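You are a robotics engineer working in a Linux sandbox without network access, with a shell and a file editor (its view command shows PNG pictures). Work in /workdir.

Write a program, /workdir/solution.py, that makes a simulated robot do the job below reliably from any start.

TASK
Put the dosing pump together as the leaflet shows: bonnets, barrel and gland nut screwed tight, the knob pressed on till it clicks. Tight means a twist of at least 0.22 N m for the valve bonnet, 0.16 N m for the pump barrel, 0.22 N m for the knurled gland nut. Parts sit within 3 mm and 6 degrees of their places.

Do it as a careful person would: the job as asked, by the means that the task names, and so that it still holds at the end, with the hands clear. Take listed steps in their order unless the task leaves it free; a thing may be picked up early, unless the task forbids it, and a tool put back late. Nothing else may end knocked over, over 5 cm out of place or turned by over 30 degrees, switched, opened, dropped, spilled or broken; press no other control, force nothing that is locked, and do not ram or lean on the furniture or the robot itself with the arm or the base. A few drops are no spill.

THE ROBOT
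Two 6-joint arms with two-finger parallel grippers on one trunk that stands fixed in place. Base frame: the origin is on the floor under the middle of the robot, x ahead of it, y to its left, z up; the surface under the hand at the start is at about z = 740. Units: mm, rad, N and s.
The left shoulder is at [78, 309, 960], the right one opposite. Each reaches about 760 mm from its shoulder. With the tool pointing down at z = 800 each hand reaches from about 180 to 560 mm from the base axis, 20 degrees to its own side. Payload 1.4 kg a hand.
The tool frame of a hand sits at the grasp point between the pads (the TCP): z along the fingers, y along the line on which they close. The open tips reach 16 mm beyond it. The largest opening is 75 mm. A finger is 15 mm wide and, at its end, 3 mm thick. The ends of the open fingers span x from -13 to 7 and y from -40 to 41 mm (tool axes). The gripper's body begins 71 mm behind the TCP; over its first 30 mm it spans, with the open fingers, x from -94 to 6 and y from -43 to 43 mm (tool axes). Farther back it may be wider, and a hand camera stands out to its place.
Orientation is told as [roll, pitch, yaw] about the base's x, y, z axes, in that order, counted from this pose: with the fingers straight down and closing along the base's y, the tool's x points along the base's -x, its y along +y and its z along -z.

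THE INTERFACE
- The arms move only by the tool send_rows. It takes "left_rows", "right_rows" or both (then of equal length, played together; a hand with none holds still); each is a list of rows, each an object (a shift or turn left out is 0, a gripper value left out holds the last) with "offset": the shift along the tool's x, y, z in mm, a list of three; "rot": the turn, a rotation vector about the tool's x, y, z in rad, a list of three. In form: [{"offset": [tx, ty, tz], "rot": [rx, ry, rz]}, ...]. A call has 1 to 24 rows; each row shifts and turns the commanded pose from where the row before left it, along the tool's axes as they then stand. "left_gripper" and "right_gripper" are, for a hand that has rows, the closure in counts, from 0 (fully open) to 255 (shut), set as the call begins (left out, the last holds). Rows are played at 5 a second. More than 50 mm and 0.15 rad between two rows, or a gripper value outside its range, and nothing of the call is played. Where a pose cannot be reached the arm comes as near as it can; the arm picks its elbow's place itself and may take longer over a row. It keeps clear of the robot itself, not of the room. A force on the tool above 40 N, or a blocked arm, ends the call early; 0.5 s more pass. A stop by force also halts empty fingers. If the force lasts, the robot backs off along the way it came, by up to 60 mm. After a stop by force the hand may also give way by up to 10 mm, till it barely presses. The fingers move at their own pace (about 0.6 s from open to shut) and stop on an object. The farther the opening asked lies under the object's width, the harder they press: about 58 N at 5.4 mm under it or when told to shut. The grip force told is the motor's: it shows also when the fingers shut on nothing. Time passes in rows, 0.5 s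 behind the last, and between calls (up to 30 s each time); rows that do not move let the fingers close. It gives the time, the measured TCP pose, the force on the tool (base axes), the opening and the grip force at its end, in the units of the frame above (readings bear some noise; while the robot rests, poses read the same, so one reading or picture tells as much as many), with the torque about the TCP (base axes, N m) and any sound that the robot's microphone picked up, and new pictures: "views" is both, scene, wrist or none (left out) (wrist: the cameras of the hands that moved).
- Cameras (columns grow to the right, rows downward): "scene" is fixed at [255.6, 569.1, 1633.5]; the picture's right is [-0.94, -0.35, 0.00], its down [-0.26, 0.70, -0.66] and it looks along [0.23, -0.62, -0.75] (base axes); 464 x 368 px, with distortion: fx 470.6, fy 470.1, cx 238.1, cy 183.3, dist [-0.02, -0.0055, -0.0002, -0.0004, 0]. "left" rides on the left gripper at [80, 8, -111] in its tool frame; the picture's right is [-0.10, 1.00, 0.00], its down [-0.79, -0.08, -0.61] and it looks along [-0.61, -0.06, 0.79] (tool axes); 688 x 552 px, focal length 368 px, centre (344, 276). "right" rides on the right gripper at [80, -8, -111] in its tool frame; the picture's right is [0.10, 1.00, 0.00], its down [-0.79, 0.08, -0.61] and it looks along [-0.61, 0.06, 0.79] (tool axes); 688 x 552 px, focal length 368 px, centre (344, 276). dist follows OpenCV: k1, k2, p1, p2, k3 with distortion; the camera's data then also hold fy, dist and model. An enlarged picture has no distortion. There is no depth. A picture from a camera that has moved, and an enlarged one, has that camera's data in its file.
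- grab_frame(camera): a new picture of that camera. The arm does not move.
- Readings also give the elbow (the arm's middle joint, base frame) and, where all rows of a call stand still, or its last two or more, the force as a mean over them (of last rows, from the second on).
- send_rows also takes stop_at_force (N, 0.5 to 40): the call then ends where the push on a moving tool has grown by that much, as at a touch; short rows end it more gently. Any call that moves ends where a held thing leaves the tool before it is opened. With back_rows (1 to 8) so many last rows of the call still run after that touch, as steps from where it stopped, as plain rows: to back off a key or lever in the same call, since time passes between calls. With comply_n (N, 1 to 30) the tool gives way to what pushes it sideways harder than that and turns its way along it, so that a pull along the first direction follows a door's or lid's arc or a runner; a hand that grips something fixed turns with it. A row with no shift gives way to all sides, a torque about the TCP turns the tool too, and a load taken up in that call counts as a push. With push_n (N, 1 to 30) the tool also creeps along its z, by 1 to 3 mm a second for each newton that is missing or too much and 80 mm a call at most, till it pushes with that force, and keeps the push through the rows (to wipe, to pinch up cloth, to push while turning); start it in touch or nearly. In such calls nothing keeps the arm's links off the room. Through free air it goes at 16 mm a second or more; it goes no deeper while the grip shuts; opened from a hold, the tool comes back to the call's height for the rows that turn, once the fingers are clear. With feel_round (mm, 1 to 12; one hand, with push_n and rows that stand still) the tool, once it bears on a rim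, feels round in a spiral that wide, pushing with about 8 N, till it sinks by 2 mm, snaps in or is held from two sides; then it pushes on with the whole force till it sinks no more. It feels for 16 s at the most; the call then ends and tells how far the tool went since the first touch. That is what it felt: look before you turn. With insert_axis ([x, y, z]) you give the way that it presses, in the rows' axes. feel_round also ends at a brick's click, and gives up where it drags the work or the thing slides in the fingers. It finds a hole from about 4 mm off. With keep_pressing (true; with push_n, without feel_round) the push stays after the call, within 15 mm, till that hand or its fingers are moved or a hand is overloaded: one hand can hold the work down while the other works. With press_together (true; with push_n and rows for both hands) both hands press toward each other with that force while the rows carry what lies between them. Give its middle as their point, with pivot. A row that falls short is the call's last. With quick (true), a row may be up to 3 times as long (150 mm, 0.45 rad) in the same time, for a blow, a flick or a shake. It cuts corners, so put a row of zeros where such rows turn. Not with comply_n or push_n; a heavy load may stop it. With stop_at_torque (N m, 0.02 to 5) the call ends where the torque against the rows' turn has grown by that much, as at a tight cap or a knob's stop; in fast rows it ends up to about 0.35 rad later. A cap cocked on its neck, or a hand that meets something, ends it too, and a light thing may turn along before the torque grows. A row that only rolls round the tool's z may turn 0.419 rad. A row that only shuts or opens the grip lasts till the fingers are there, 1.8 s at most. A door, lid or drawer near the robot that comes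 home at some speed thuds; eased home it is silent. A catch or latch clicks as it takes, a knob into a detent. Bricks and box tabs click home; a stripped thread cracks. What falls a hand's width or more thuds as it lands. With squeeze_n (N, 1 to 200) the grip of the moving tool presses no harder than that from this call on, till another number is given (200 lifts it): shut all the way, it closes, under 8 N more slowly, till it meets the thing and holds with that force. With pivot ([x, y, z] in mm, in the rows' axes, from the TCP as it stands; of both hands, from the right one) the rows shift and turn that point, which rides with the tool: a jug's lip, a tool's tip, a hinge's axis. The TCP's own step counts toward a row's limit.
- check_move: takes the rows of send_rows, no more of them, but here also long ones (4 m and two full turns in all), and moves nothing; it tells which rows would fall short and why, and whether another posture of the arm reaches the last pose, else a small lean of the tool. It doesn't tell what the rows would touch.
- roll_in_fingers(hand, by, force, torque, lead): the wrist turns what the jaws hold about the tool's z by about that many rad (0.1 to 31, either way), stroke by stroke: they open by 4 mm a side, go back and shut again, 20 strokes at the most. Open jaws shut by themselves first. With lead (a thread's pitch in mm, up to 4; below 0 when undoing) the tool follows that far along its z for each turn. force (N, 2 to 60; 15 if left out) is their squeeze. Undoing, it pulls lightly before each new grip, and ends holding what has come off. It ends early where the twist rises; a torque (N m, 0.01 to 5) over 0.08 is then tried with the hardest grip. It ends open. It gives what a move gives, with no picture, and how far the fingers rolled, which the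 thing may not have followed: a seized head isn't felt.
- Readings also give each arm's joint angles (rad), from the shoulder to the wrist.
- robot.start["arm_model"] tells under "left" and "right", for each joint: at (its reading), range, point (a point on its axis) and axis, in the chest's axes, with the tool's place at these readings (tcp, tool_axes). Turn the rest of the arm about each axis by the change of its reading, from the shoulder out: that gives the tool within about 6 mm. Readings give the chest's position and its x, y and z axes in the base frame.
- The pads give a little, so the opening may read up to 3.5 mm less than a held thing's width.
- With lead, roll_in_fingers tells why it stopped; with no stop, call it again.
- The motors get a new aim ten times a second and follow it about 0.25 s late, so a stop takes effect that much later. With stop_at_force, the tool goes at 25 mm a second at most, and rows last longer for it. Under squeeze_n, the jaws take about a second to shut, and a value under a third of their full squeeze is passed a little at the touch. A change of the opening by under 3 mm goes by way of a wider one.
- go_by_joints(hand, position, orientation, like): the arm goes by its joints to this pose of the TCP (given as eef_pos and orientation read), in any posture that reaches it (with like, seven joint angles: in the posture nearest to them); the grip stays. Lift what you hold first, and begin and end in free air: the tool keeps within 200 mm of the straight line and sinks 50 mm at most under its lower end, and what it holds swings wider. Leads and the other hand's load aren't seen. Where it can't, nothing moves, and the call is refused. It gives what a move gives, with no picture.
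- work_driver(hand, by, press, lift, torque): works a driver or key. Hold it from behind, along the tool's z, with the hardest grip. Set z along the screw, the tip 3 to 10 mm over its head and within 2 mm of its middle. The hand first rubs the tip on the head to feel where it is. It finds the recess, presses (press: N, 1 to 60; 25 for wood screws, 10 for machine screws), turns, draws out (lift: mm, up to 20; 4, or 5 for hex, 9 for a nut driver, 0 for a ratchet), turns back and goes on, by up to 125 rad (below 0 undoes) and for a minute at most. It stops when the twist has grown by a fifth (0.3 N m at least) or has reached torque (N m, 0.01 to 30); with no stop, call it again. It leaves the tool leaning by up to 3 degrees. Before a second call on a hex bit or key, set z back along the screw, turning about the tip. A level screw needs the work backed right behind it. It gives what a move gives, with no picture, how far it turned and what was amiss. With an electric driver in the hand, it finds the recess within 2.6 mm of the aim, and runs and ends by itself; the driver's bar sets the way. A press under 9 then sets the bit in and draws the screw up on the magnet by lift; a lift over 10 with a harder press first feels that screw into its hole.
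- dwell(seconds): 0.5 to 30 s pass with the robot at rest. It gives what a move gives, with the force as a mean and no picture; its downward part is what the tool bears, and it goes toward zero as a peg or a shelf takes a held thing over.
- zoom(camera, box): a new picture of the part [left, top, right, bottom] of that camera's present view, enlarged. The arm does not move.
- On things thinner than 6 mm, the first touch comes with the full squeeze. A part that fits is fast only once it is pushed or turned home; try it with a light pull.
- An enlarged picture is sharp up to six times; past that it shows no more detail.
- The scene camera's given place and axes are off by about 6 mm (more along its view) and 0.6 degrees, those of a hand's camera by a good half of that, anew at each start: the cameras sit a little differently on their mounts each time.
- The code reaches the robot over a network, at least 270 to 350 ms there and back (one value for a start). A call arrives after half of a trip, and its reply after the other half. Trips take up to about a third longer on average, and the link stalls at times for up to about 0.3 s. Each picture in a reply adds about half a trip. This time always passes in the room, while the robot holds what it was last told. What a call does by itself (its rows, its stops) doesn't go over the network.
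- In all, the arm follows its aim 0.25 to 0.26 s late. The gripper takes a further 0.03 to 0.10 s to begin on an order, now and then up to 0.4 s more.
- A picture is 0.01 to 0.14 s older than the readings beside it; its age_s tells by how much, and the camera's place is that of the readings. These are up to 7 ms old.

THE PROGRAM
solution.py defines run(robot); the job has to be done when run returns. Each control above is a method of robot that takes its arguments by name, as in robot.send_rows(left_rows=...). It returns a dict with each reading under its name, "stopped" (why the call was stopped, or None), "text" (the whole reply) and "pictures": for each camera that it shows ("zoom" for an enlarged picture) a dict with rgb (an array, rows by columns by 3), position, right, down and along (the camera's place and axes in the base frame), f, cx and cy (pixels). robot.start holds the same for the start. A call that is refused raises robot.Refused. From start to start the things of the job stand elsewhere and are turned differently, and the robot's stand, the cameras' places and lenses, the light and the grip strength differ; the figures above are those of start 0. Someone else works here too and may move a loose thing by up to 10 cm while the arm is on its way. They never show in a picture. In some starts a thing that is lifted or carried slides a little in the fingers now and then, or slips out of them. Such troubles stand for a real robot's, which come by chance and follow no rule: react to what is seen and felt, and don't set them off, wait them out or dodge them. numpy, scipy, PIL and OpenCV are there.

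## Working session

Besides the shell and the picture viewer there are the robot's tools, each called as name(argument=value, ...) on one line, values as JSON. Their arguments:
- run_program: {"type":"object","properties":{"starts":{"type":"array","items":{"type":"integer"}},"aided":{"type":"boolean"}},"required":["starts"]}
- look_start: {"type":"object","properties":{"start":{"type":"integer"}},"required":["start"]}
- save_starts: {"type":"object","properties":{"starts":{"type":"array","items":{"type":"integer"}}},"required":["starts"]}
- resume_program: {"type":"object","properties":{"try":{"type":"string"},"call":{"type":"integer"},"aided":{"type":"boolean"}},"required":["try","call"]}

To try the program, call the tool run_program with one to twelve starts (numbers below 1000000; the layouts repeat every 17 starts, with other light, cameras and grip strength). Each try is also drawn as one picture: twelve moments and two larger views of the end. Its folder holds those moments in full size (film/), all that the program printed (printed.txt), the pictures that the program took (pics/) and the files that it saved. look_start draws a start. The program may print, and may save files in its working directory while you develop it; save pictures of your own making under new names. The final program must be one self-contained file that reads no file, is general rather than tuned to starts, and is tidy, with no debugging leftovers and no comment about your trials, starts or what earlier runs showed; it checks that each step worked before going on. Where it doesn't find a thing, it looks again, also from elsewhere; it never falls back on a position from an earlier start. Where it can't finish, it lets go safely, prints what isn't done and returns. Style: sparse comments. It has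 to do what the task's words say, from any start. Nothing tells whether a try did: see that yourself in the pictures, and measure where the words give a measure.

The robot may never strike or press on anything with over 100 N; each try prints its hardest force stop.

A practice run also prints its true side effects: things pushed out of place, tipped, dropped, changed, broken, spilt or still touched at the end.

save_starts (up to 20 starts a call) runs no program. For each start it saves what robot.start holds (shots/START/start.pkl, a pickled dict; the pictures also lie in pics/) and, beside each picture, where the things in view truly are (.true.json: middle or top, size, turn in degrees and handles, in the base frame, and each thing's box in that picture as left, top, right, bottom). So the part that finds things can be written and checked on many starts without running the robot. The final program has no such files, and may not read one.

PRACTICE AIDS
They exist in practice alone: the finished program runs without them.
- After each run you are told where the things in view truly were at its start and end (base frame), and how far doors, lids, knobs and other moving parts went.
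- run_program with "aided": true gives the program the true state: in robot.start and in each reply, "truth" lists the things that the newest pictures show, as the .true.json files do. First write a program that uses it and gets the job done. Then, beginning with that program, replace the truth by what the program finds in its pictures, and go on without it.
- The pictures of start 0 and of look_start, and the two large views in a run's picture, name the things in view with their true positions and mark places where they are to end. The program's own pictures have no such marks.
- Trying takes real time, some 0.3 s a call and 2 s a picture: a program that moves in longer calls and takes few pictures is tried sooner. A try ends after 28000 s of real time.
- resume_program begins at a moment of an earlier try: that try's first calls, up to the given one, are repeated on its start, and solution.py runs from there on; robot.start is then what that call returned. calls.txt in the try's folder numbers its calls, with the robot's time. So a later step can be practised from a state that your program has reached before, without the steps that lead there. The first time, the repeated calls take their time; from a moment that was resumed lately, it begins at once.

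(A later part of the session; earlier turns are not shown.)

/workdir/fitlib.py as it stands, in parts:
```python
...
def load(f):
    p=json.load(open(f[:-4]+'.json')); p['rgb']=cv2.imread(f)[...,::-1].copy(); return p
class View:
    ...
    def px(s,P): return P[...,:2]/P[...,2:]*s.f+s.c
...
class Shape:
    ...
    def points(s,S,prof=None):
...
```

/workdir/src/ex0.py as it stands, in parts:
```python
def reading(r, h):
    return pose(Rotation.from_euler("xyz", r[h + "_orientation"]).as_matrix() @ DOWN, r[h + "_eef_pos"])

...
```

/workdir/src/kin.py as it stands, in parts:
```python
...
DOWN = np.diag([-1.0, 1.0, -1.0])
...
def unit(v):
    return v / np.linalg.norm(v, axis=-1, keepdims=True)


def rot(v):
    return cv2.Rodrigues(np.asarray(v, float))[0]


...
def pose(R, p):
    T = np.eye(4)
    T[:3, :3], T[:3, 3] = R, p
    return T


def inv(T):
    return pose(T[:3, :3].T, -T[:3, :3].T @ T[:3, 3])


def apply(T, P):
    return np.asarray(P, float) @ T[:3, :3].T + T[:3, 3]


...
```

View /workdir/v/a.png

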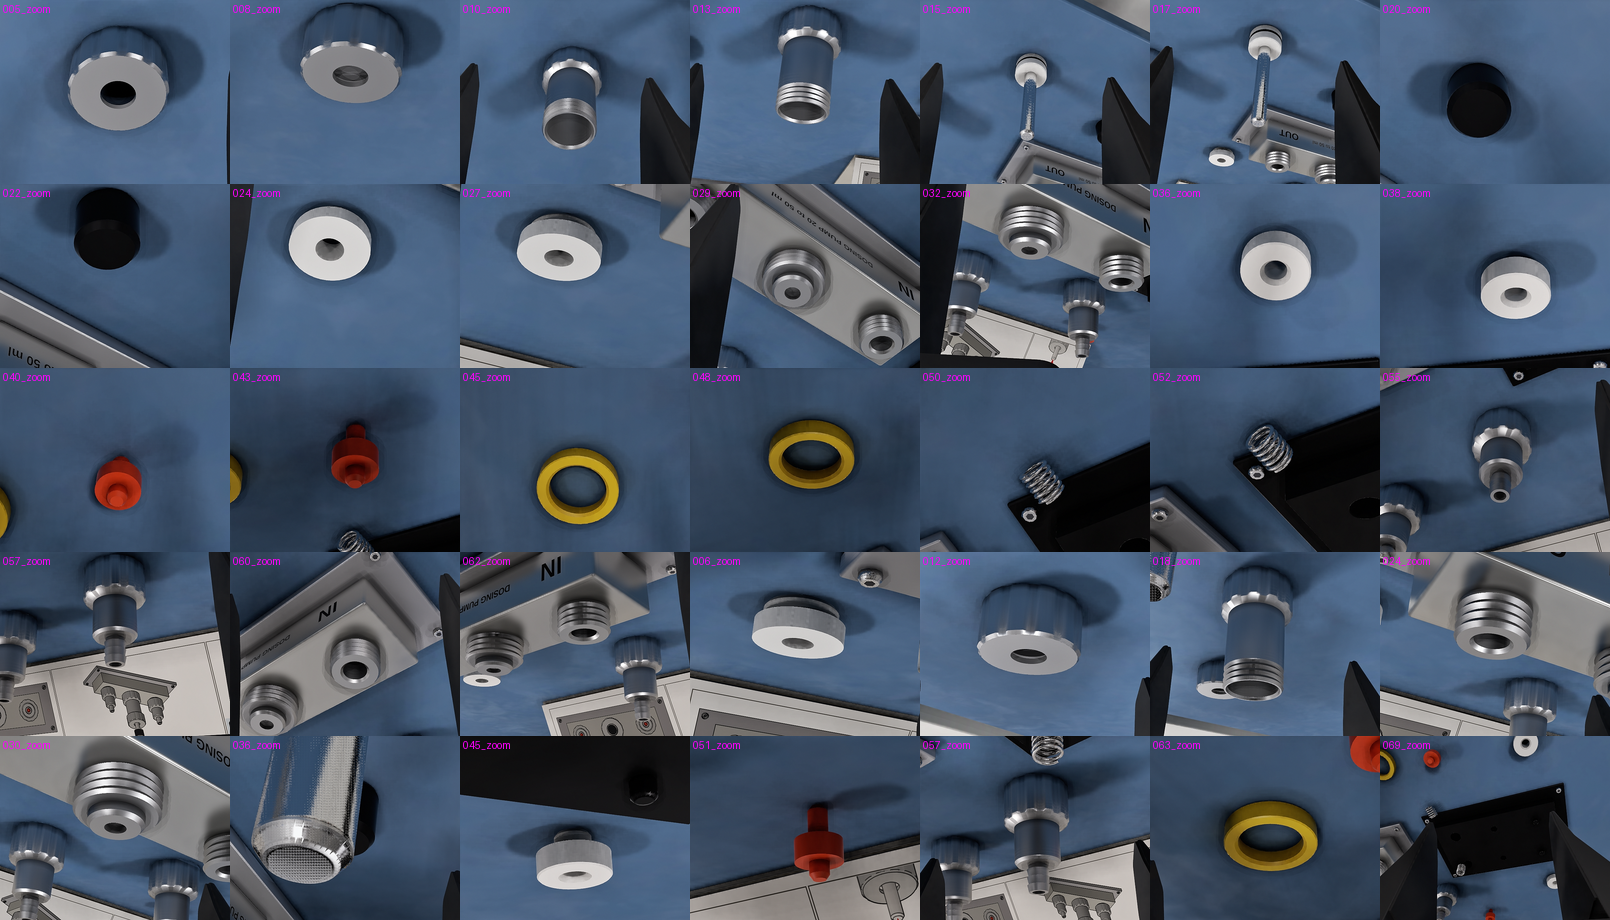

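```bash
cd /workdir && python3 - <<'E'
import cv2,numpy as np
a=cv2.imread('runs/003_start9/pics/050_zoom.png')[250:470,250:470];b=cv2.imread('runs/003_start9/pics/052_zoom.png')[150:370,250:470]
c=cv2.imread('runs/007_start7/pics/016_right.png')[65:125,505:565];d=cv2.imread('runs/007_start7/pics/037_left.png')[165:225,295:355]
cv2.imwrite('v/a.png',np.hstack([cv2.resize(x,(400,400),interpolation=cv2.INTER_CUBIC)[::-1,::-1] for x in(a,b,c,d)]))
E
```

```text
(no output)
```

View /workdir/v/a.png

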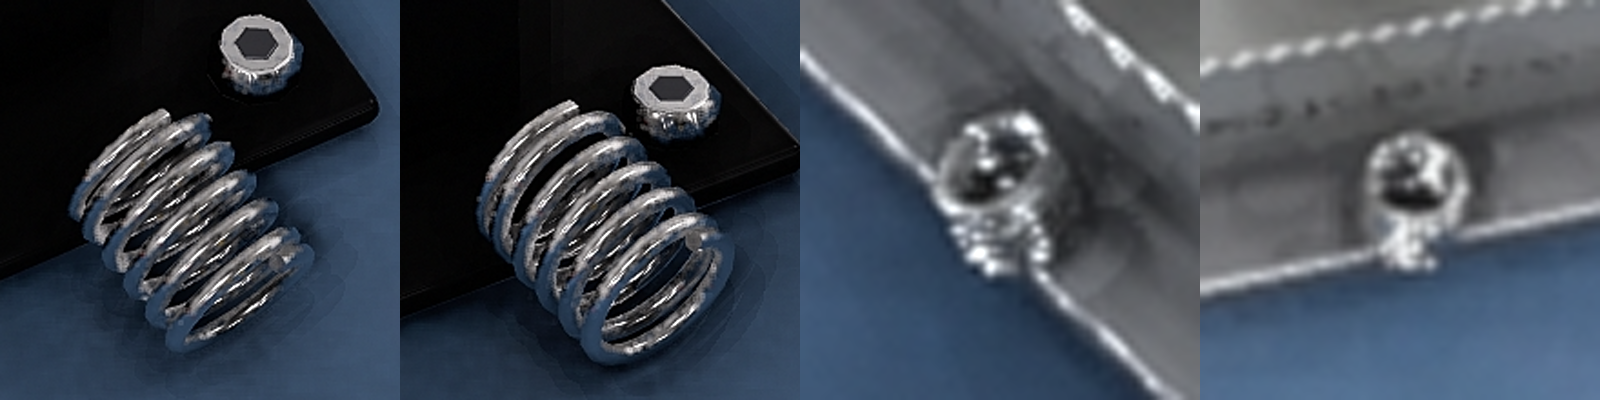

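```bash
cd /workdir && export OMP_NUM_THREADS=1 && cat > an7.py <<'E'
from fitlib import *
exec(open('src/ex0.py').read())
from scipy.optimize import least_squares
# contour-based triangulation: silhouettes of both fingers
res={k:[] for k in('tip','kink','far1','far2','out1','out2')}
for run in sorted(glob.glob('runs/00[78]_start*')):
    L=pickle.load(open(run+'/log.pkl','rb'))
    zs=[i for i,l in enumerate(L) if l[0]=='zoom'];fs=sorted(glob.glob(run+'/pics/*zoom.png'))
    for i,f in zip(zs,fs):
        h=L[i][1]['camera'];e=L[i-2][2];v=View(load(f));M=inv(reading(e,h))@v.T
        if run.endswith('t7'):
            print(h,M[:3].round(4),e[h+'_gripper_width'],v.f,v.c)
            pts={'right':[((100,133),(582,175)),((106,131),(576,175)),((115,138),(567,177)),((118,187),(553,228))],
                 'left':[((600,127),(123,168)),((594,127),(129,167)),((585,131),(137,170)),((581,182),(152,220))]}[h]
            def tri(a,b,M=M,v=v):
                f=lambda x:np.r_[v.px(apply(inv(M),x))-a,v.px(apply(inv(M),x*[1,-1,1]))-b]
                r=least_squares(f,[0,-37.,0]);return r.x,np.abs(r.fun).max()
            for a,b in pts: print(*tri(np.array(a),np.array(b)))
            def onplane(uv,y):
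                d=M[:3,:3]@np.r_[(np.array(uv)-v.c)/v.f,1];return M[:3,3]+d*(y-M[1,3])/d[1]
            if h=='right':
                print([onplane(p,37.5) for p in((576,180),(630,295),(688,420),(553,228),(552,550))])
                v=View(load(run+'/pics/018_right.png'))
                for a,b in(((42,430),(606,423)),((172,372),(508,391)),((90,358),(571,364)),((225,410),(433,470))): print(*tri(np.array(a),np.array(b),M,v))
E
python3 an7.py; python3 - <<'E'
import cv2
a=cv2.imread('/workdir/runs/007_start7/pics/018_right.png')[200:]
a=cv2.resize((255*(a/255.)**.5).astype('uint8'),None,fx=1.5,fy=1.5);cv2.imwrite('/workdir/v/a.png',a)
E
```

```text
right [[   0.1    -0.79   -0.61   80.18]
 [   1.      0.08    0.06   -8.33]
 [  -0.     -0.61    0.79 -111.35]] 75.0 879.8 [343.5 252.8]
[  0.96 -42.1   20.34] 0.7842428417856127
[  0.65 -41.31  21.2 ] 2.284442545903005
[  0.1  -39.67  20.59] 0.5959587748169213
[-10.49 -39.78  20.53] 3.0959255816433426
[array([ 5.91, 37.5 , 10.13]), array([  8.04,  37.5 , -21.47]), array([  9.49,  37.5 , -44.78]), array([-6.63, 37.5 , 13.95]), array([-40.39,  37.5 , -28.14])]
[-22.61 -84.04 -51.94] 18.80563843819698
[  0.03 -44.03 -52.06] 0.4660504125293983
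[-14.19 -77.69 -34.04] 12.46454307713833
[-50.49 -38.92 -40.52] 25.23008954187742
left [[  -0.1    -0.79   -0.61   80.17]
 [   1.     -0.08   -0.06    7.03]
 [  -0.     -0.61    0.79 -110.39]] 75.0 879.8 [343.5 252.8]
[-28.59  57.56  72.7 ] 0.4979359182813141
[-29.34  56.55  74.21] 0.49325991013486714
[-28.11  53.55  70.54] 0.7599776842959614
[-45.76  54.78  75.05] 1.7912206010778107
```

View /workdir/v/a.png

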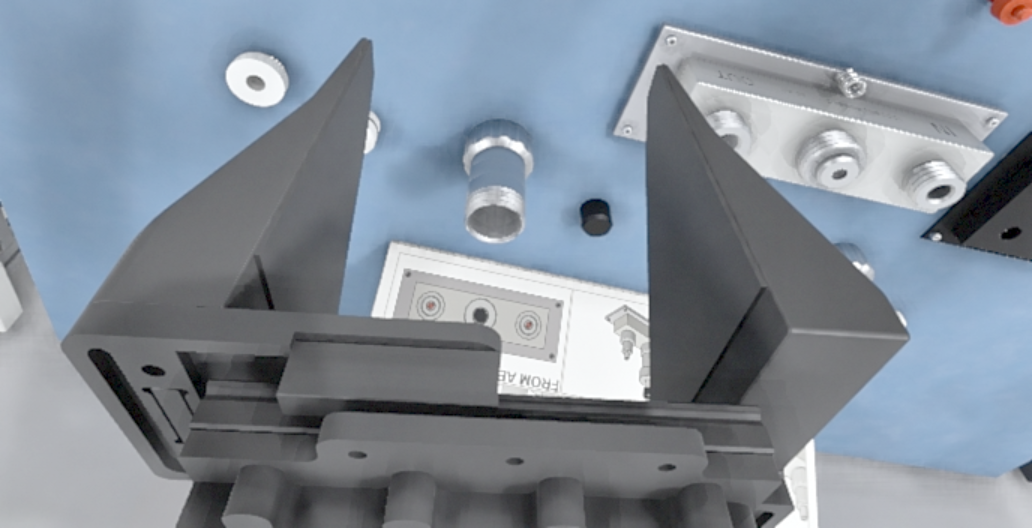

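```bash
cd /workdir && export OMP_NUM_THREADS=1 && cat > an8.py <<'E'
from fitlib import *
f=lambda a:'%3d %3d %3d'%tuple(a) if len(a) and np.isfinite(a).all() else '     -     '
import warnings;warnings.simplefilter('ignore')
for run in sorted(glob.glob('runs/00[78]_start*'),key=lambda s:int(s.split('start')[1]))[::2]:
  for h in('left','right'):
    I=np.vstack([cv2.imread(x)[:,:,::-1] for x in sorted(glob.glob(f'{run}/pics/*_{h}.png'))[1:]]).astype(float)
    top=I.reshape(-1,552,688,3)[:,:220].reshape(-1,3);r,g,b=top.T
    fing=I.reshape(-1,552,688,3)[:,330:370,190:210].reshape(-1,3)
    print(run[9:],h[0],'table',f(np.median(top[b>r*1.3],0)),'| white',f(np.median(top[(r>150)&(b>r*.8)],0)),'| red',f(np.median(top[(r>2*g)&(r>70)],0)),'| yel',f(np.median(top[(g>1.8*b)&(g>70)],0)),'| dark',f(np.median(top[b<35],0)),'| fing',f(np.median(fing,0)))
E
python3 an8.py
```

```text
start0 l table  76 101 130 | white 187 182 178 | red 155  24  17 | yel 212  75  41 | dark  14  13  13 | fing  34  33  34
start0 r table  80 108 139 | white 223 222 218 | red 138  44  19 | yel 213 188  51 | dark   9   9   9 | fing  22  22  23
start2 l table  89 117 142 | white 227 225 216 | red 156  30  18 | yel 203 165  46 | dark  20  18  15 | fing  40  38  35
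start2 r table  58  81 102 | white 168 170 165 | red 136  54  13 | yel 170 104  32 | dark  11  16  17 | fing  25  25  24
start4 l table 101 130 162 | white 213 206 200 | red 195  64  36 | yel 205 174  53 | dark  27  25  25 | fing  49  46  46
start4 r table  81 108 137 | white 201 200 193 | red 142  55  17 | yel 218 121  53 | dark  33  31  21 | fing  38  38  38
start6 l table  97 120 149 | white 207 192 182 | red 192  59  34 | yel 241 203  63 | dark  27  25  25 | fing  46  43  42
start6 r table  96 129 163 | white 219 219 215 | red 180  53  31 | yel 214 189  53 | dark  14  14  15 | fing  29  30  30
start8 l table 110 148 193 | white 216 216 224 | red 211  55  52 | yel 220 198  83 | dark  27  16  18 | fing  42  42  48
start8 r table  90 128 175 | white 207 214 222 | red 171  57  36 | yel 214 200  67 | dark  19  21  26 | fing  43  46  54
start10 l table  68  94 128 | white 190 190 189 | red 139  27  22 | yel 135 114  35 | dark  14  13  15 | fing  23  23  25
start10 r table  60  82 110 | white 178 173 170 | red 109  30  13 | yel 176 149  36 | dark  11  11  12 | fing  21  21  23
start12 l table 103 139 174 | white 215 215 211 | red 167  39  30 | yel 213 104  41 | dark  22  22  23 | fing  36  37  39
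start12 r table  80 110 142 | white 195 195 192 | red 136  47  20 | yel 190 129  66 | dark  14  14  16 | fing  24  26  28
start14 l table  74  98 127 | white 200 195 189 | red 175  52  29 | yel 185 157  47 | dark  18  17  17 | fing  31  30  31
start14 r table  82 110 143 | white 207 204 198 | red      -      | yel 111  87  39 | dark  17  16  17 | fing  29  28  28
start16 l table  70  96 125 | white 183 182 178 | red 148  42  20 | yel 193 173  47 | dark  14  14  15 | fing  24  25  26
start16 r table  67  94 123 | white 169 171 166 | red 140  53  16 | yel 168  95  30 | dark  17  20  15 | fing  24  24  25
```

```bash
cd /workdir && cat > src/shapes.py <<'E'


# Outlines of the round parts: radius, height, strength of the rim there, strength of the wall that follows.
PROFILES = {
    "seat": [(4.5, 0, .5, 0), (5.5, 0, .5, 0), (7, 2.5, .5, 1), (7, 8, 0, 0), (14, 8, 1, 1), (14, 16.45, 1, 0),
             (13.5, 17, 0, 0), (6.15, 17, 1, 0), (4.5, 15, .7, 0)],
    "poppet": [(0, 0, 0, 0), (2.8, 0, .3, 0), (3.9, 1.7, .5, 1), (3.9, 14, 0, 0), (9.5, 14, 1, 1), (9.5, 23, 1, 0),
               (4, 23, .3, 1), (4, 28, .3, 1), (2.6, 30, .5, 0), (0, 30, 0, 0)],
    "spring": [(5.3, 0, 0, 0), (6.9, 0, 0, 0), (6.9, 16, 0, 0), (5.3, 16, 0, 0)],
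    "ring": [(13.65, 1.2, .5, 0), (15, 0, 0, 0), (19.5, .5, 1, 1), (19.5, 7.55, 1, 0), (19, 8, 0, 0), (15, 8, .5, 0),
             (13.65, 6.75, 1, 0)],
    "bush": [(6.65, 0, .5, 0), (14, 0, 0, 0), (15.8, 1.8, .5, 1), (15.8, 7, 0, 0), (19, 7, 1, 1), (19, 15, 1, 0),
             (6.65, 15, 1, 0)],
    "knob": [(0, 0, 0, 0), (13, 1, 1, 1), (13, 19, 1, 1), (11, 22, 1, 0), (0, 22, 0, 0)],
    "nut": [(20, 0, .5, 0), (25, 1.3, .3, .3), (25, 23.5, .5, 0), (23.5, 25, 1, 0), (8.77, 25, 1, 0),
            (8.77, 22.1, .5, 0), (20, 22, 0, 0)],
    "barrel": [(16.5, 0, 0, 0), (25.3, .2, .3, .3), (25.3, 20.8, .4, 0), (20, 24.8, 1, .5), (20, 66, .7, 0),
               (19, 68, 0, 0), (20, 70, .5, 0), (19, 72, 0, 0), (20, 74, .5, 0), (19, 76, 0, 0), (20, 78, .7, 0),
               (18.6, 80, 0, 0), (17.8, 80, 1, 0), (16.5, 77.9, 1, 0)],
    "bonnet": [(17, 0, .3, 0), (21, 0, .3, .3), (20.7, 23, .4, 0), (15, 25.7, 1, .5), (15, 49.4, 1, 0),
               (13.45, 51.5, .7, 0), (6.2, 51.5, .3, .3), (7, 60, 0, .3), (7.1, 64.8, .3, 1), (6.15, 69.5, 1, 0),
               (4.05, 69.5, 1, 0), (4, 40, 0, 0)],
    "piston": [(0, 0, 0, 0), (15, 0, 0, 0), (16, 2, 1, 1), (16, 8, 1, 1), (16, 11, 1, 1), (16, 19.2, 1, 0),
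               (15.5, 20, 0, 0), (6, 20, 0, .7), (6, 103.2, .5, 0), (4.5, 105, .5, 0), (0, 105, 0, 0)],
    "port": [(7.6, 0, 0, 0), (14.5, 0, 0, 0), (16, 2, .5, 0), (14.5, 4, 0, 0), (16, 6, .7, 0), (14.5, 8, 0, 0),
             (16, 10, .7, 0), (14.5, 12, 0, 0), (16, 14, 1, 0), (14.6, 16, 1, 0), (9.2, 16, 1, 0), (7.6, 14.35, 1, 0)],
    "boss": [(5, 0, 0, 0), (18.5, 0, 0, 0), (20, 2, .5, 0), (18.5, 4, 0, 0), (20, 6, .7, 0), (18.5, 8, 0, 0),
             (20, 10, .7, 0), (18.5, 12, 0, 0), (20, 14, 1, 0), (18.6, 16, .5, 0), (13, 15.6, .3, .5), (13, 19.5, 1, 0),
             (11.35, 21.5, 1, 0), (4.97, 21.5, 1, 0)],
}
PAINT = {"seat": "white", "bush": "white", "piston": "white", "poppet": "red", "ring": "yellow", "knob": "black",
         "spring": "sparkle"}


class Shape:
    """A part that is round about its z axis, and what it shows to an eye in its x-z plane."""
    GRID = 0.1

    def __init__(self, kind):
        self.kind, self.paint = kind, PAINT.get(kind, "grey")
        self.profile = np.array(PROFILES[kind], float)
        self.radius, self.height = self.profile[:, :2].max(0)
        self.size = np.hypot(self.radius, self.height / 2)
        solid = np.zeros((int(self.height / self.GRID) + 3, int(self.radius / self.GRID) + 3), np.uint8)
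        corners = np.round((self.profile[:, :2] / self.GRID + [0, 1]) * 16).astype(np.int32)
        self.solid = cv2.erode(cv2.fillPoly(solid, [corners], 1, shift=4), np.ones((3, 3))) > 0
        self.aspects = {}

    def inside(self, P):
        r = np.minimum(np.hypot(P[..., 0], P[..., 1]) / self.GRID + .5, self.solid.shape[1] - 1)
        z = np.clip(P[..., 2] / self.GRID + 1.5, 0, self.solid.shape[0] - 1)
        return self.solid[z.astype(int), r.astype(int)]

    def edges(self, eye):
        rows = []
        for (r, z, rim, wall), (r1, z1, _, _) in zip(self.profile, np.roll(self.profile, -1, 0)):
            if rim:
                a = np.linspace(0, 2 * np.pi, int(max(12, 5 * r)), endpoint=False)
                c, s, one = np.cos(a), np.sin(a), np.ones(len(a))
                rows.append(np.c_[r * c, r * s, z * one, -s, c, 0 * one, rim * one])
            c = (r + (r1 - r) / (z1 - z) * (eye[2] - z)) / eye[0] if wall else 1
            if abs(c) < 1:
                n = int(max(2, abs(z1 - z) / 1.25))
                t = (np.arange(n)[:, None] + .5) / n
                for s in np.sqrt(1 - c * c) * np.array([1, -1]):
                    a, b = np.array([r * c, r * s, z]), np.array([r1 * c, r1 * s, z1])
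                    rows.append(np.c_[a + t * (b - a), np.tile(np.r_[unit(b - a), wall], (n, 1))])
        E = np.vstack(rows)
        steps = np.r_[np.geomspace(.3, 5, 12), np.arange(6, 100.)]
        return E[~self.inside(E[:, None, :3] + steps[:, None] * unit(eye - E[:, :3])[:, None]).any(1)]

    def aspect(self, step):
        """Edges (place, direction, strength), points on the face and points just beside it, from 3 * step degrees."""
        if step not in self.aspects:
            a = np.radians(np.clip(3 * step, .5, 179.5))
            toward, middle = np.array([np.sin(a), 0, np.cos(a)]), np.array([0, 0, self.height / 2])
            eye = middle + 220 * toward
            cell = np.sqrt(self.radius * self.size) / 6
            u = np.arange(-self.size * 1.3 - 6, self.size * 1.3 + 6, cell)
            plane = middle + u[:, None, None] * np.cross([0, 1, 0], toward) + u[None, :, None] * [0, 1, 0]
            rays = plane[:, :, None] + unit(plane - eye)[:, :, None] * np.arange(-self.size * 1.2, self.size * 1.2, .7)[:, None]
            hit = self.inside(rays)
            first = np.take_along_axis(rays, hit.argmax(2)[..., None, None], 2)[:, :, 0]
            hit = hit.any(2)
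            gap = cv2.distanceTransform(np.uint8(~hit), cv2.DIST_L2, 3) * cell
            face = first[hit]
            if self.kind == "piston":
                face = face[face[:, 2] < 21]
            if self.paint == "grey":
                ends = ~self.inside(face + [0, 0, 2 * np.sign(toward[2])])
                face = face[ends] if ends.sum() > 5 else face
            self.aspects[step] = self.edges(eye), face, plane[(gap > 2.5) & (gap < 2.5 + 1.5 * cell)]
        return self.aspects[step]


class Coil(Shape):
    def edges(self, eye):
        a = np.linspace(0, 2 * np.pi, 30, endpoint=False)
        c, s, one = np.cos(a), np.sin(a), np.ones(len(a))
        E = np.vstack([np.c_[6.1 * c, 6.1 * s, z * one, -s, c, 0 * one, one] for z in np.linspace(.8, 15.2, 7)])
        return E[(E[:, 0] > -1.5) | (np.abs(E[:, 2] - (15.2 if eye[2] > 8 else .8)) < .1)]


SHAPES = {kind: (Coil if kind == "spring" else Shape)(kind) for kind in PROFILES}
E
cat > src/vision.py <<'E'


def sample(image, uv):
    flat = np.float32(uv).reshape(-1, 2)
    flat = np.resize(flat, (-(-len(flat) // 1024), 1024, 2))
    out = cv2.remap(image, flat, None, cv2.INTER_LINEAR, borderMode=cv2.BORDER_REPLICATE)
    return out.reshape(-1, *image.shape[2:])[:uv.size // 2].reshape(uv.shape[:-1] + image.shape[2:])


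def ramp(x, low, high):
    return np.clip((x - low) / (high - low), 0, 1)


def thin(points, count):
    return points[np.linspace(0, len(points) - 1, min(count, len(points))).astype(int)]


def facing(middle, axis):
    """Axes of a round part with its x turned to the camera, and the step of the angle it is seen from."""
    toward = -unit(middle)
    cos = (toward * axis).sum(-1)
    x = unit(toward - cos[..., None] * axis + 1e-9)
    axes = np.stack([x, np.cross(axis, x), axis + 0 * x], -1)
    return axes, np.round(np.degrees(np.arccos(np.clip(cos, -1, 1))) / 3).astype(int)


Sight = namedtuple("Sight", "shape middle axis covariance score")


class View:
    """A picture from a hand camera; all places are in the camera's own frame."""

    def __init__(self, rgb, f, centre, free, table):
        self.rgb, self.f, self.centre, self.free, self.table = np.float32(rgb), f, centre, free, table
        self.smooth = cv2.GaussianBlur(self.rgb, (0, 0), 0.7)
        self.maps, self.smaller = {}, {}

    def pixel(self, P):
        return P[..., :2] / np.maximum(P[..., 2:], 1) * self.f + self.centre

    def ray(self, uv):
        d = (uv - self.centre) / self.f
        return np.concatenate([d, np.ones_like(d[..., :1])], -1)

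    def shows(self, uv):
        h, w = self.free.shape
        i = np.clip(uv + .5, 0, [w - 1, h - 1]).astype(int)
        return ((uv > 2) & (uv < [w - 3, h - 3])).all(-1) & (self.free[i[..., 1], i[..., 0]] > 0)

    def reduced(self, distance, density):
        """The picture scaled down to about so many pixels per mm at that distance."""
        k = int(max(1, round(self.f / distance / density)))
        if k > 1 and k not in self.smaller:
            h, w = (n // k for n in self.free.shape)
            rgb = cv2.resize(self.rgb[:h * k, :w * k], (w, h), interpolation=cv2.INTER_AREA)
            free = self.free[k // 2:h * k:k, k // 2:w * k:k]
            self.smaller[k] = View(rgb, self.f / k, (self.centre + .5) / k - .5, free, self.table)
        return self.smaller.get(k, self)

    def map(self, name):
        if not self.maps:
            gx, gy = (cv2.Sobel(self.smooth, -1, k, 1 - k, scale=1 / 8) for k in (1, 0))
            light = (self.smooth.mean(2) + 30) ** 2
            xx, xy, yy = ((a * b).sum(2) / light for a, b in ((gx, gx), (gx, gy), (gy, gy)))
            power = [np.sqrt(np.maximum(xx * np.cos(a) ** 2 + xy * np.sin(2 * a) + yy * np.sin(a) ** 2, 0))
                     for a in np.arange(8) * np.pi / 8]
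            lines = [np.maximum(power[k] - 1.5 * power[k - 4], 0) for k in range(8)]
            lines = np.array([cv2.GaussianBlur(cv2.dilate(g / (g + .04), np.ones((2, 2) if False else (3, 3))), (0, 0), 1) for g in lines])
            r, g, b = np.moveaxis(self.smooth / self.table * [.58, .78, 1], 2, 0)
            blue, top = (b - r) / (b + r + .15), np.maximum(np.maximum(r, g), b)
            grey = ramp(blue, .15, .08) * ramp(blue, -.22, -.12)
            warm, green = ramp(blue, -.15, -.3), (g - b) / np.maximum(r - b, .05)
            rough = np.sqrt(xx + yy)
            self.maps = {"lines": lines - .7 * lines.mean(0), "white": grey * ramp(top, .6, 1),
                         "grey": grey * ramp(top, .3, .5), "black": ramp(top, .36, .2),
                         "red": warm * ramp(green, .45, .3), "yellow": warm * ramp(green, .45, .6),
                         "table": ramp(blue, .1, .17) * ramp(top, .25, .4) * ramp(rough, .12, .05),
                         "sparkle": cv2.GaussianBlur(ramp(rough, .05, .25), (0, 0), .8)}
        return self.maps[name]

    def scores(self, shape, middles, axis, count=70):
        """How well edges and colour match for the part with its middle at each of these places."""
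        axes, steps = facing(middles, axis)
        steps = steps // 2 * 2
        out = np.zeros((len(middles), 3))
        lines, paint = self.map("lines"), self.map(shape.paint)
        h, w = self.free.shape
        for step in np.unique(steps):
            pick = steps == step
            E, face, halo = shape.aspect(step)
            turn = np.float32(axes[pick].transpose(0, 2, 1))
            place = lambda P: np.float32(P - [0, 0, shape.height / 2]) @ turn + np.float32(middles[pick, None])
            E = thin(E, count)
            uv = self.pixel(place(E[:, :3]))
            d = self.pixel(place(E[:, :3] + E[:, 3:6])) - uv
            way = np.round(np.arctan2(d[..., 1], d[..., 0]) * 8 / np.pi + 4).astype(int) % 8
            i = np.clip(uv + .5, 0, [w - 1, h - 1]).astype(int)
            weight = E[:, 6] * self.shows(uv)
            out[pick, 0] = (lines[way, i[..., 1], i[..., 0]] * weight).sum(1) / np.maximum(weight.sum(1), .8 * E[:, 6].sum())
            for k, P in ((1, thin(face, 30)), (2, thin(halo, 24))):
                uv = self.pixel(place(P))
                seen = self.shows(uv)
                out[pick, k] = (sample(paint, uv) * seen).sum(1) / np.maximum(seen.sum(1), .7 * len(P))
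        return out

    def nearest_edges(self, uv, normal, reach):
        steps = np.arange(-reach - 1, reach + 1.1, .5)
        line = uv[:, None] + steps[:, None] * normal[:, None]
        along = (normal[:, ::-1] * [1, -1])[:, None]
        colour = sum(sample(self.smooth, line + k * along) for k in (-1.2, 0, 1.2)) / 3
        slope = np.linalg.norm(colour[:, 2:] - colour[:, :-2], axis=-1)
        a, b, c, steps = slope[:, :-2], slope[:, 1:-1], slope[:, 2:], steps[2:-2]
        strength = b / (b + .06 * (colour[:, 2:-2].mean(-1) + 30)) * ((b >= a) & (b > c))
        best = np.arange(len(uv)), (strength * np.exp(-.5 * (steps / (.6 * reach)) ** 2)).argmax(1)
        a, b, c = a[best], b[best], c[best]
        return steps[best[1]] + np.clip(.25 * (a - c) / np.minimum(a - 2 * b + c, -1e-9), -.5, .5), strength[best]

    def pull(self, P, D, weight, about, reach):
        """Normal equations for the shift and the turn about a point that lay these edge points on the picture's."""
        uv = self.pixel(P)
        normal = unit(self.pixel(P + .01 * D) - uv + 1e-12)[:, ::-1] * [1, -1]
        seen = self.shows(uv) * weight
        miss, strength = self.nearest_edges(uv, normal, reach)
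        G = self.f / P[:, 2:] * np.c_[normal, -(normal * P[:, :2]).sum(1) / P[:, 2]]
        score = (seen * strength * np.exp(-.5 * miss ** 2)).sum() / max(seen.sum(), .6 * weight.sum())
        return np.c_[G, np.cross(P - about, G)], miss, seen * strength, score

    def refine(self, shape, middle, axis, slack, tilt=0.05, depth=0.05):
        """Fit a part that is within `slack` mm of the place given."""
        start = np.r_[middle, axis]
        ray, distance = unit(middle), np.linalg.norm(middle)
        prior = np.zeros((6, 6))
        prior[:3, :3] = np.eye(3) / 30 ** 2 + np.outer(ray, ray) / (depth * distance) ** 2
        prior[3:, 3:] = np.eye(3) / tilt ** 2
        first = max(2.5, slack * self.f / distance)
        for reach in np.r_[np.geomspace(first, 2, 3 + int(first > 5)), 2, 2]:
            axes, step = facing(middle, axis)
            E = shape.aspect(int(step))[0]
            P = (E[:, :3] - [0, 0, shape.height / 2]) @ axes.T + middle
            J, miss, weight, score = self.pull(P, E[:, 3:6] @ axes.T, E[:, 6], middle, reach)
            J[:, 3:] = np.cross(J[:, 3:], axis)
            x, H = robust_step(J, miss, weight, reach, prior, np.r_[middle, axis] - start)
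            middle, axis = middle + x[:3], unit(axis + x[3:])
        ray, distance = unit(middle), np.linalg.norm(middle)
        floor = np.diag([.12 ** 2] * 3 + [.006 ** 2] * 3) * 1.0
        floor[:3, :3] += np.outer(ray, ray) * distance ** 2 * (.005 ** 2 + (.2 * distance / self.f / shape.radius) ** 2)
        return Sight(shape, middle, axis, np.linalg.inv(H) + floor, score)


def robust_step(J, miss, weight, reach, prior, drift):
    x = np.zeros(J.shape[1])
    for _ in range(3):
        w = weight / (1 + ((miss - J @ x) / (.3 * reach)) ** 2) * min(1, 40 / max(weight.sum(), 1)) / .35 ** 2
        H = J.T @ (J * w[:, None]) + prior
        x = np.linalg.solve(H, J.T @ (w * miss) - prior @ drift)
    return x, H
E
sed -i 's/np.ones((2, 2) if False else (3, 3))/np.ones((3, 3))/' src/vision.py
sed -i '1s/.*/from collections import namedtuple\n\nimport numpy as np/' src/kin.py
cat > lib.py <<'E'
import sys,json,glob,pickle,time,os
for _m in os.environ.get('MODS','kin shapes vision').split(): exec(compile(open(f'/workdir/src/{_m}.py').read(),f'src/{_m}.py','exec'))
np.set_printoptions(precision=2,suppress=True,linewidth=200)
def load(f):
    p=json.load(open(f[:-4]+'.json')); p['rgb']=cv2.imread(f)[...,::-1].copy(); return p
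def campose(p):
    u,_,vt=np.linalg.svd(np.array([p['right'],p['down'],p['along']],float).T);return pose(u@vt,p['position'])
def rdg(r,h): return pose(Rotation.from_euler("xyz", r[h + "_orientation"]).as_matrix() @ DOWN, r[h + "_eef_pos"])
def sheet(ims,f,cols=4):
    ims=list(ims)+[ims[0]*0]*(-len(ims)%cols)
    cv2.imwrite(f,np.vstack([np.hstack(ims[i:i+cols]) for i in range(0,len(ims),cols)])[...,::-1])
def dots(im,uv,col=(0,255,0),r=12):
    for p in uv: cv2.circle(im,tuple(np.round(np.clip(p,-1e4,1e4)*16).astype(int)),r,col,-1,cv2.LINE_AA,4)
RUNS=sorted(glob.glob('/workdir/runs/00[78]_start*'),key=lambda s:int(s.split('start')[1]))
E
cat > fb.py <<'E'
from lib import *
from scipy.optimize import least_squares
# finger bundle: g = xa,xb,zt,t,xc,yc,xd,td
def edges(g,w):
    xa,xb,zt,t,xc,xd,td,zb=g;P=[];D=[]
    for s in(1,-1):
        A=np.array([xa,w/2,zt]);B=np.array([xb,w/2,zb]);C=np.array([xc,w/2,-10]);A2=A+[0,t,0];E=np.array([xd,w/2+td,0])
        for a,b,n in((A2,E,20),(A,A2,4),(A,B,12),(B,C,30)):
            k=np.linspace(.1,.9,n)[:,None];P.append((a+k*(b-a))*[1,s,1]);D.append(np.tile(unit(b-a)*[1,s,1],(n,1)))
    return np.vstack(P),np.vstack(D)
V=[]
for run in RUNS:
    L=pickle.load(open(run+'/log.pkl','rb'))
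    zs=[i for i,l in enumerate(L) if l[0]=='zoom'];fs=sorted(glob.glob(run+'/pics/*zoom.png'))
    for i,f in zip(zs,fs):
        h=L[i][1]['camera'];e=L[i-2][2];p=load(f)
        s=1 if h=='right' else -1
        u,_,vt=np.linalg.svd(np.array([[.1*s,1,0],[-.79,.08*s,-.61],[-.61,.06*s,.79]]).T)
        v=View(p['rgb'],p['f'],np.array([p['cx'],p['cy']])-.5,np.ones((552,688),np.uint8),np.array([80,108,139.]))
        V.append([v,inv(campose(p))@rdg(e,h),h,f])
for h in('left','right'):
    M=np.array([inv(x[1]) for x in V if x[2]==h]);print(h,M.mean(0)[:3].round(4).tolist(),M.std(0)[:3,3]);
    for x in V:
        if x[2]==h: u,_,vt=np.linalg.svd(M.mean(0)[:3,:3]);x[1]=inv(pose(u@vt,M.mean(0)[:3,3]))
g=np.array([4,-6,16,2,-26,4,7,16.])
def mv(T,x): return pose(rot(x[3:]),x[:3])@T
X=np.zeros((len(V),6))
P,D=edges(g,75)
for k,(v,T,h,f) in enumerate(V):
    r=v.reduced(140,1.5);ln=r.map('lines');bl=r.map('black');best=-1
    for dz in(-6,-3,0,3,6):
        Q=apply(T,P)+[0,0,dz];uv=r.pixel(Q);d=r.pixel(Q+D@T[:3,:3].T)-uv;way=np.round(np.arctan2(d[:,1],d[:,0])*8/np.pi+4).astype(int)%8
        for du in range(-16,17):
            for dv in range(-16,17):
                i=np.clip(uv+[du,dv]+.5,0,np.array(ln.shape[:0:-1])-1).astype(int);s=ln[way,i[:,1],i[:,0]].mean()
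                if s>best: best=s;X[k,:3]=[du*140/r.f,dv*140/r.f,dz]
pw=np.r_[[1/2.5]*3,[1/.006]*3]
for reach in(12,8,6,4,3,2,2):
    C=[];sc=[]
    for x,(v,T,h,f) in zip(X,V):
        P,D=edges(g,75);U=mv(T,x);Q=apply(U,P);uv=v.pixel(Q);n=unit(v.pixel(Q+.01*D@U[:3,:3].T)-uv)[:,::-1]*[1,-1]
        m,s=v.nearest_edges(uv,n,reach);C.append((uv+m[:,None]*n,n,s));sc.append((s*np.exp(-.5*m**2)).mean())
    def f(y):
        P,_=edges(y[:8],75);X=y[8:].reshape(-1,6)
        return np.concatenate([((v.pixel(apply(mv(T,x),P))-c[0])*c[1]).sum(1)*c[2]/(.3*reach) for x,(v,T,h,f),c in zip(X,V,C)]+[(X*pw).ravel()*.5,[(y[2]-16)*.01]])
    y=least_squares(f,np.r_[g,X.ravel()],loss='cauchy',max_nfev=5,x_scale=np.r_[np.ones(8),np.tile(1/pw,len(V))]).x;g=y[:8];X=y[8:].reshape(-1,6)
    print(reach,g,np.median(sc))
print(np.round(sc,2));print(X.mean(0),X.std(0))
ims=[]
for k in(0,1,14):
    v,T=V[k][:2];im=np.uint8(v.rgb);dots(im,v.pixel(apply(mv(T,X[k]),edges(g,75)[0])));ims.append(im[80:400])
sheet(ims,'v/a.png',1)
E
OMP_NUM_THREADS=1 python3 fb.py
```

```text
left [[-0.0977, -0.7872, -0.6089, 80.5319], [0.9952, -0.0772, -0.0599, 7.7557], [0.0002, -0.6118, 0.791, -110.3582]] [0.78 0.81 0.66]
right [[0.0971, -0.7872, -0.609, 80.3326], [0.9953, 0.077, 0.0592, -7.9128], [0.0002, -0.6119, 0.7909, -111.3474]] [0.24 0.24 0.16]
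12 [  4.72  -6.86  15.82   2.98 -27.43   3.89   6.43  16.2 ] 0.2644181353557601
8 [  5.76  -6.02  14.86   2.93 -25.37   7.39   4.2   14.85] 0.7472362066208129
6 [  5.78  -5.91  14.79   2.92 -25.5    6.97   4.54  14.74] 0.8076298558925327
4 [  5.71  -5.96  14.95   2.92 -25.71   6.95   4.54  14.91] 0.8093887554085172
3 [  5.73  -5.94  14.86   2.92 -25.62   6.99   4.5   14.82] 0.8130692391429815
2 [  5.77  -5.87  14.78   2.9  -25.62   6.96   4.53  14.72] 0.8120409289401358
2 [  5.8   -5.83  14.68   2.91 -25.52   6.96   4.54  14.63] 0.810885241191609
[0.81 0.83 0.81 0.85 0.81 0.81 0.8  0.85 0.82 0.81 0.79 0.84 0.76 0.85 0.8  0.84 0.82 0.76 0.84 0.85 0.8  0.84 0.84 0.8  0.81 0.84 0.79 0.84 0.85 0.81 0.85 0.73 0.76 0.8 ]
[ 0.22 -0.06 -0.14 -0.   -0.   -0.  ] [2.01 2.07 4.37 0.01 0.01 0.  ]
```

```bash
cd /workdir && cat >> fb.py <<'E'
v,T=V[15][:2];print(V[15][3]);M=inv(mv(T,X[15]))
for uv in((442,243),(460,265),(480,295),(520,335),(587,392),(606,425),(528,420),(510,392),(435,467),(330,418),(333,470),(190,405),(104,345),(42,430),(180,290)):
    d=M[:3,:3]@np.r_[(np.array(uv)-[343.5,275.5])/368.3,1];print(uv,M[:3,3]+d*(7-M[0,3])/d[0],end=' ')
E
OMP_NUM_THREADS=1 python3 fb.py | tail -2; python3 - <<'E'
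import pickle
s=pickle.load(open('/workdir/shots/0/start.pkl','rb'))
print({k:(type(v).__name__) for k,v in s['pictures']['left'].items()}, list(s['pictures']['scene']))
print(s['pictures']['left']['position'],s['pictures']['left']['right'])
E
```

```text
/workdir/runs/007_start7/pics/027_zoom.png
(442, 243) [ 7.   33.28 -0.9 ] (460, 265) [  7.    36.21 -14.73] (480, 295) [  7.    38.21 -30.1 ] (520, 335) [  7.    43.62 -46.63] (587, 392) [  7.    51.45 -64.38] (606, 425) [  7.    51.22 -72.18] (528, 420) [  7.    36.45 -70.18] (510, 392) [  7.    35.18 -63.25] (435, 467) [  7.    15.32 -78.86] (330, 418) [  7.    -5.59 -67.17] (333, 470) [  7.    -4.7  -78.49] (190, 405) [  7.   -39.55 -61.71] (104, 345) [  7.   -72.69 -39.88] (42, 430) [  7.   -73.95 -66.11] (180, 290) [  7.   -58.19 -16.58] {'position': 'ndarray', 'right': 'ndarray', 'down': 'ndarray', 'along': 'ndarray', 'f': 'float', 'cx': 'float', 'cy': 'float', 'age_s': 'float', 'rgb': 'ndarray'} ['position', 'right', 'down', 'along', 'f', 'cx', 'cy', 'fy', 'dist', 'model', 'age_s', 'rgb']
[ 203.1  440.3 1087. ] [0.0895 0.996  0.0018]
```

```bash
cd /workdir && sed -i 's/V\[15\]/V[14]/g; s/X\[15\]/X[14]/' fb.py && OMP_NUM_THREADS=1 python3 fb.py | tail -1
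```

```text
(442, 243) [ 7.   38.59 12.3 ] (460, 265) [ 7.   42.21 -1.95] (480, 295) [  7.    44.75 -18.38] (520, 335) [  7.    51.61 -35.5 ] (587, 392) [  7.    61.89 -54.1 ] (606, 425) [  7.    61.63 -63.1 ] (528, 420) [  7.    42.8  -63.02] (510, 392) [  7.    41.23 -55.6 ] (435, 467) [  7.    18.57 -74.85] (330, 418) [  7.    -2.97 -65.43] (333, 470) [  7.    -2.03 -76.45] (190, 405) [  7.   -33.38 -64.3 ] (104, 345) [  7.   -58.84 -49.52] (42, 430) [  7.   -59.51 -71.61] (180, 290) [  7.   -48.43 -27.23] 
```

```bash
cd /workdir && cat >> src/vision.py <<'E'


def peaks(places, values, spacing, count, least):
    values, out = values.copy(), []
    while len(out) < count and len(values) and values.max() > least:
        out.append(values.argmax())
        values[np.linalg.norm(places - places[out[-1]], axis=1) < spacing] = -np.inf
    return out


def merit(shape, scores):
    edges, paint, halo = np.moveaxis(scores, -1, 0)
    if shape.paint == "sparkle":
        return .3 * edges + paint - halo
    return edges + .3 * paint - (0 if shape.paint == "grey" else .3 * halo)


def candidates(view, shape, up, drop, axis, count, region=None):
    """Likely places of a part whose middle lies `drop` below the camera."""
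    h, w = view.free.shape
    uv = np.stack(np.meshgrid(np.arange(3, w - 3, 2.), np.arange(3, h - 3, 2.)), -1).reshape(-1, 2)
    rays = view.ray(uv)
    middles = rays * (drop / np.maximum(-rays @ up, 1e-3))[:, None]
    keep = view.shows(uv) & (np.linalg.norm(middles, axis=1) < 750)
    if region:
        keep &= region(middles)
    else:
        width = int(1.2 * shape.size * view.f / (1.2 * drop)) * 2 + 1
        keep &= sample(cv2.blur(view.map(shape.paint), (width, width)), uv) > (.04 if shape.kind == "piston" else .12)
        if shape.kind not in ("port", "boss", "spring"):
            keep &= sample(cv2.blur(view.map("table"), (2 * width + 1,) * 2), uv) > .04
    middles = middles[keep]
    rough = merit(shape, view.scores(shape, middles, axis, 60))
    return [(rough[i], middles[i]) for i in peaks(middles, rough, shape.radius, count, .2)]


# Sections of a finger: tool z, near and far tool x, thickness.
FINGER = np.array([(15, 6, -6, 3), (0, 7, -18, 4.6), (-20, 7, -34, 8), (-36, 7, -46, 14.5), (-52, 8, -60, 24),
                   (-70, 8, -70, 24)])


def finger_edges(width):
    near, far = np.array([5.8, 0, 14.9]), np.array([-5.85, 0, 14.9])
    lines = [(near + [0, 2.9, 0], [7, 4.55, 0], 20), (near, near + [0, 2.9, 0], 4), (near, far, 12),
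             (far, [-25.6, 0, -10], 30)]
    E = np.vstack([np.c_[np.linspace(a, b, n + 4)[2:-2] + [0, width / 2, 0], np.tile(unit(np.subtract(b, a)), (n, 1))]
                   for a, b, n in lines])
    E = np.vstack([E, E * [1, -1, 1, 1, -1, 1]])
    return E[:, :3], E[:, 3:]


def mask_fingers(view, tool, width, margin):
    """Mark the gripper in the view; `tool` is the tool's pose in the camera's frame."""
    hulls = [[(x, y, z) for x in (8, -60) for y in (-70, 70) for z in (-62, -75)]]
    for side in (1, -1):
        for pair in zip(FINGER, FINGER[1:]):
            hulls.append([(x, side * (width / 2 + y), z) for z, *xs, thick in pair for x in xs for y in (0, thick)])
    mask = np.zeros_like(view.free)
    for hull in hulls:
        cv2.fillConvexPoly(mask, cv2.convexHull(np.int32(view.pixel(apply(tool, hull)))), 1)
    mask[int(max(0, view.pixel(apply(tool, [8, 0, -62]))[1])):] = 1
    grow = int(margin * view.f / 140) * 2 + 1
    return 1 - cv2.dilate(mask, np.ones((grow, grow)))


def fit_fingers(view, tool, width):
    """The tool's pose in the camera's frame, as the open fingers show it; and how well they matched."""
    P, D = finger_edges(width)
    small = view.reduced(140, 1.5)
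    grid = np.arange(-9, 9.1, .6)
    shifts = np.stack(np.meshgrid(grid, grid, np.arange(-12, 13, 3.)), -1).reshape(-1, 1, 3)
    Q, way = apply(tool, P), small.pixel(apply(tool, P + D)) - small.pixel(apply(tool, P))
    way = np.round(np.arctan2(way[:, 1], way[:, 0]) * 8 / np.pi + 4).astype(int) % 8
    i = np.clip(small.pixel(Q + shifts) + .5, 0, np.array(small.free.shape[::-1]) - 1).astype(int)
    x = np.r_[shifts[small.map("lines")[way, i[..., 1], i[..., 0]].mean(1).argmax(), 0], 0, 0, 0]
    prior = np.diag(1 / np.r_[3, 3, 5, [.006] * 3] ** 2)
    for reach in (8, 5, 3, 2, 2):
        T = pose(rot(x[3:]), x[:3]) @ tool
        J, miss, weight, score = view.pull(apply(T, P), D @ T[:3, :3].T, np.ones(len(P)), x[:3], reach)
        x = x + robust_step(J, miss, weight, reach, prior, x)[0]
    return pose(rot(x[3:]), x[:3]) @ tool, score
E
cat > dt.py <<'E'
from lib import *
def mkview(p,table=None):
    rgb=p['rgb'];px=rgb[::4,::4].reshape(-1,3).astype(float)
    px=px[(px[:,2]>px[:,0]*1.35)&(px[:,2]>60)]
    return View(rgb,p['f'],np.array([p['cx'],p['cy']])-.5,np.ones(rgb.shape[:2],np.uint8),np.median(px,0) if len(px)>300 else np.array([80,108,139.]))
def truths(L):
    T={}
    for n,kw,e in L:
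        if e and e.get('truth'):
            tr=e['truth'];tr=tr['things'] if isinstance(tr,dict) else tr
            for t in tr:T[(t['name'].split()[-1],tuple(t['centre']))]=t
    return T
if __name__=='__main__':
  out=[]
  for run in RUNS[int(sys.argv[1])::2]:
    L=pickle.load(open(run+'/log.pkl','rb'));TR=truths(L);t0=time.time()
    for h in('left','right'):
        mount=inv(rdg(L[0][2],h))@campose(L[0][2]['pictures'][h])
        z=sorted(glob.glob(run+'/pics/*zoom.png'))[h=='left']
        tool,sc=fit_fingers(mkview(load(z)),inv(mount),75)
        for f in sorted(glob.glob(f'{run}/pics/*_{h}.png'))[1:]:
            p=load(f);v=mkview(p);v.free=mask_fingers(v,tool,75,1.5);C=campose(p)@inv(mount)@inv(tool);up=C[2,:3]
            for kind,sh in SHAPES.items():
                base=776 if kind in('port','boss') else 740
                for rough,m in candidates(v,sh,up,C[2,3]-base-sh.height/2,up,4):
                    s=v.refine(sh,m,up,4) if kind!='spring' else Sight(sh,m,up,None,0)
                    sc=v.scores(sh,s.middle[None],s.axis,200)[0];w=apply(C,m)
                    d=min([np.linalg.norm(w[:2]-c[:2]) for k,c in TR if k==kind]+[999])
                    out.append((f,kind,rough,s.score,*sc,d,*v.pixel(s.middle),np.linalg.norm(s.middle)/np.linalg.norm(m),np.degrees(np.arccos(min(1,s.axis@up)))))
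    print(run,time.time()-t0,flush=True)
  pickle.dump(out,open(f'v/dt{sys.argv[1]}.pkl','wb'))
E
export OMP_NUM_THREADS=1; (python3 dt.py 0 > v/o0.txt 2>&1 &) ; timeout 550 python3 dt.py 1 | tail -3
```

```text
/workdir/runs/007_start5 89.9154121875763
/workdir/runs/007_start7 94.3602499961853
/workdir/runs/008_start9 95.11031723022461
```

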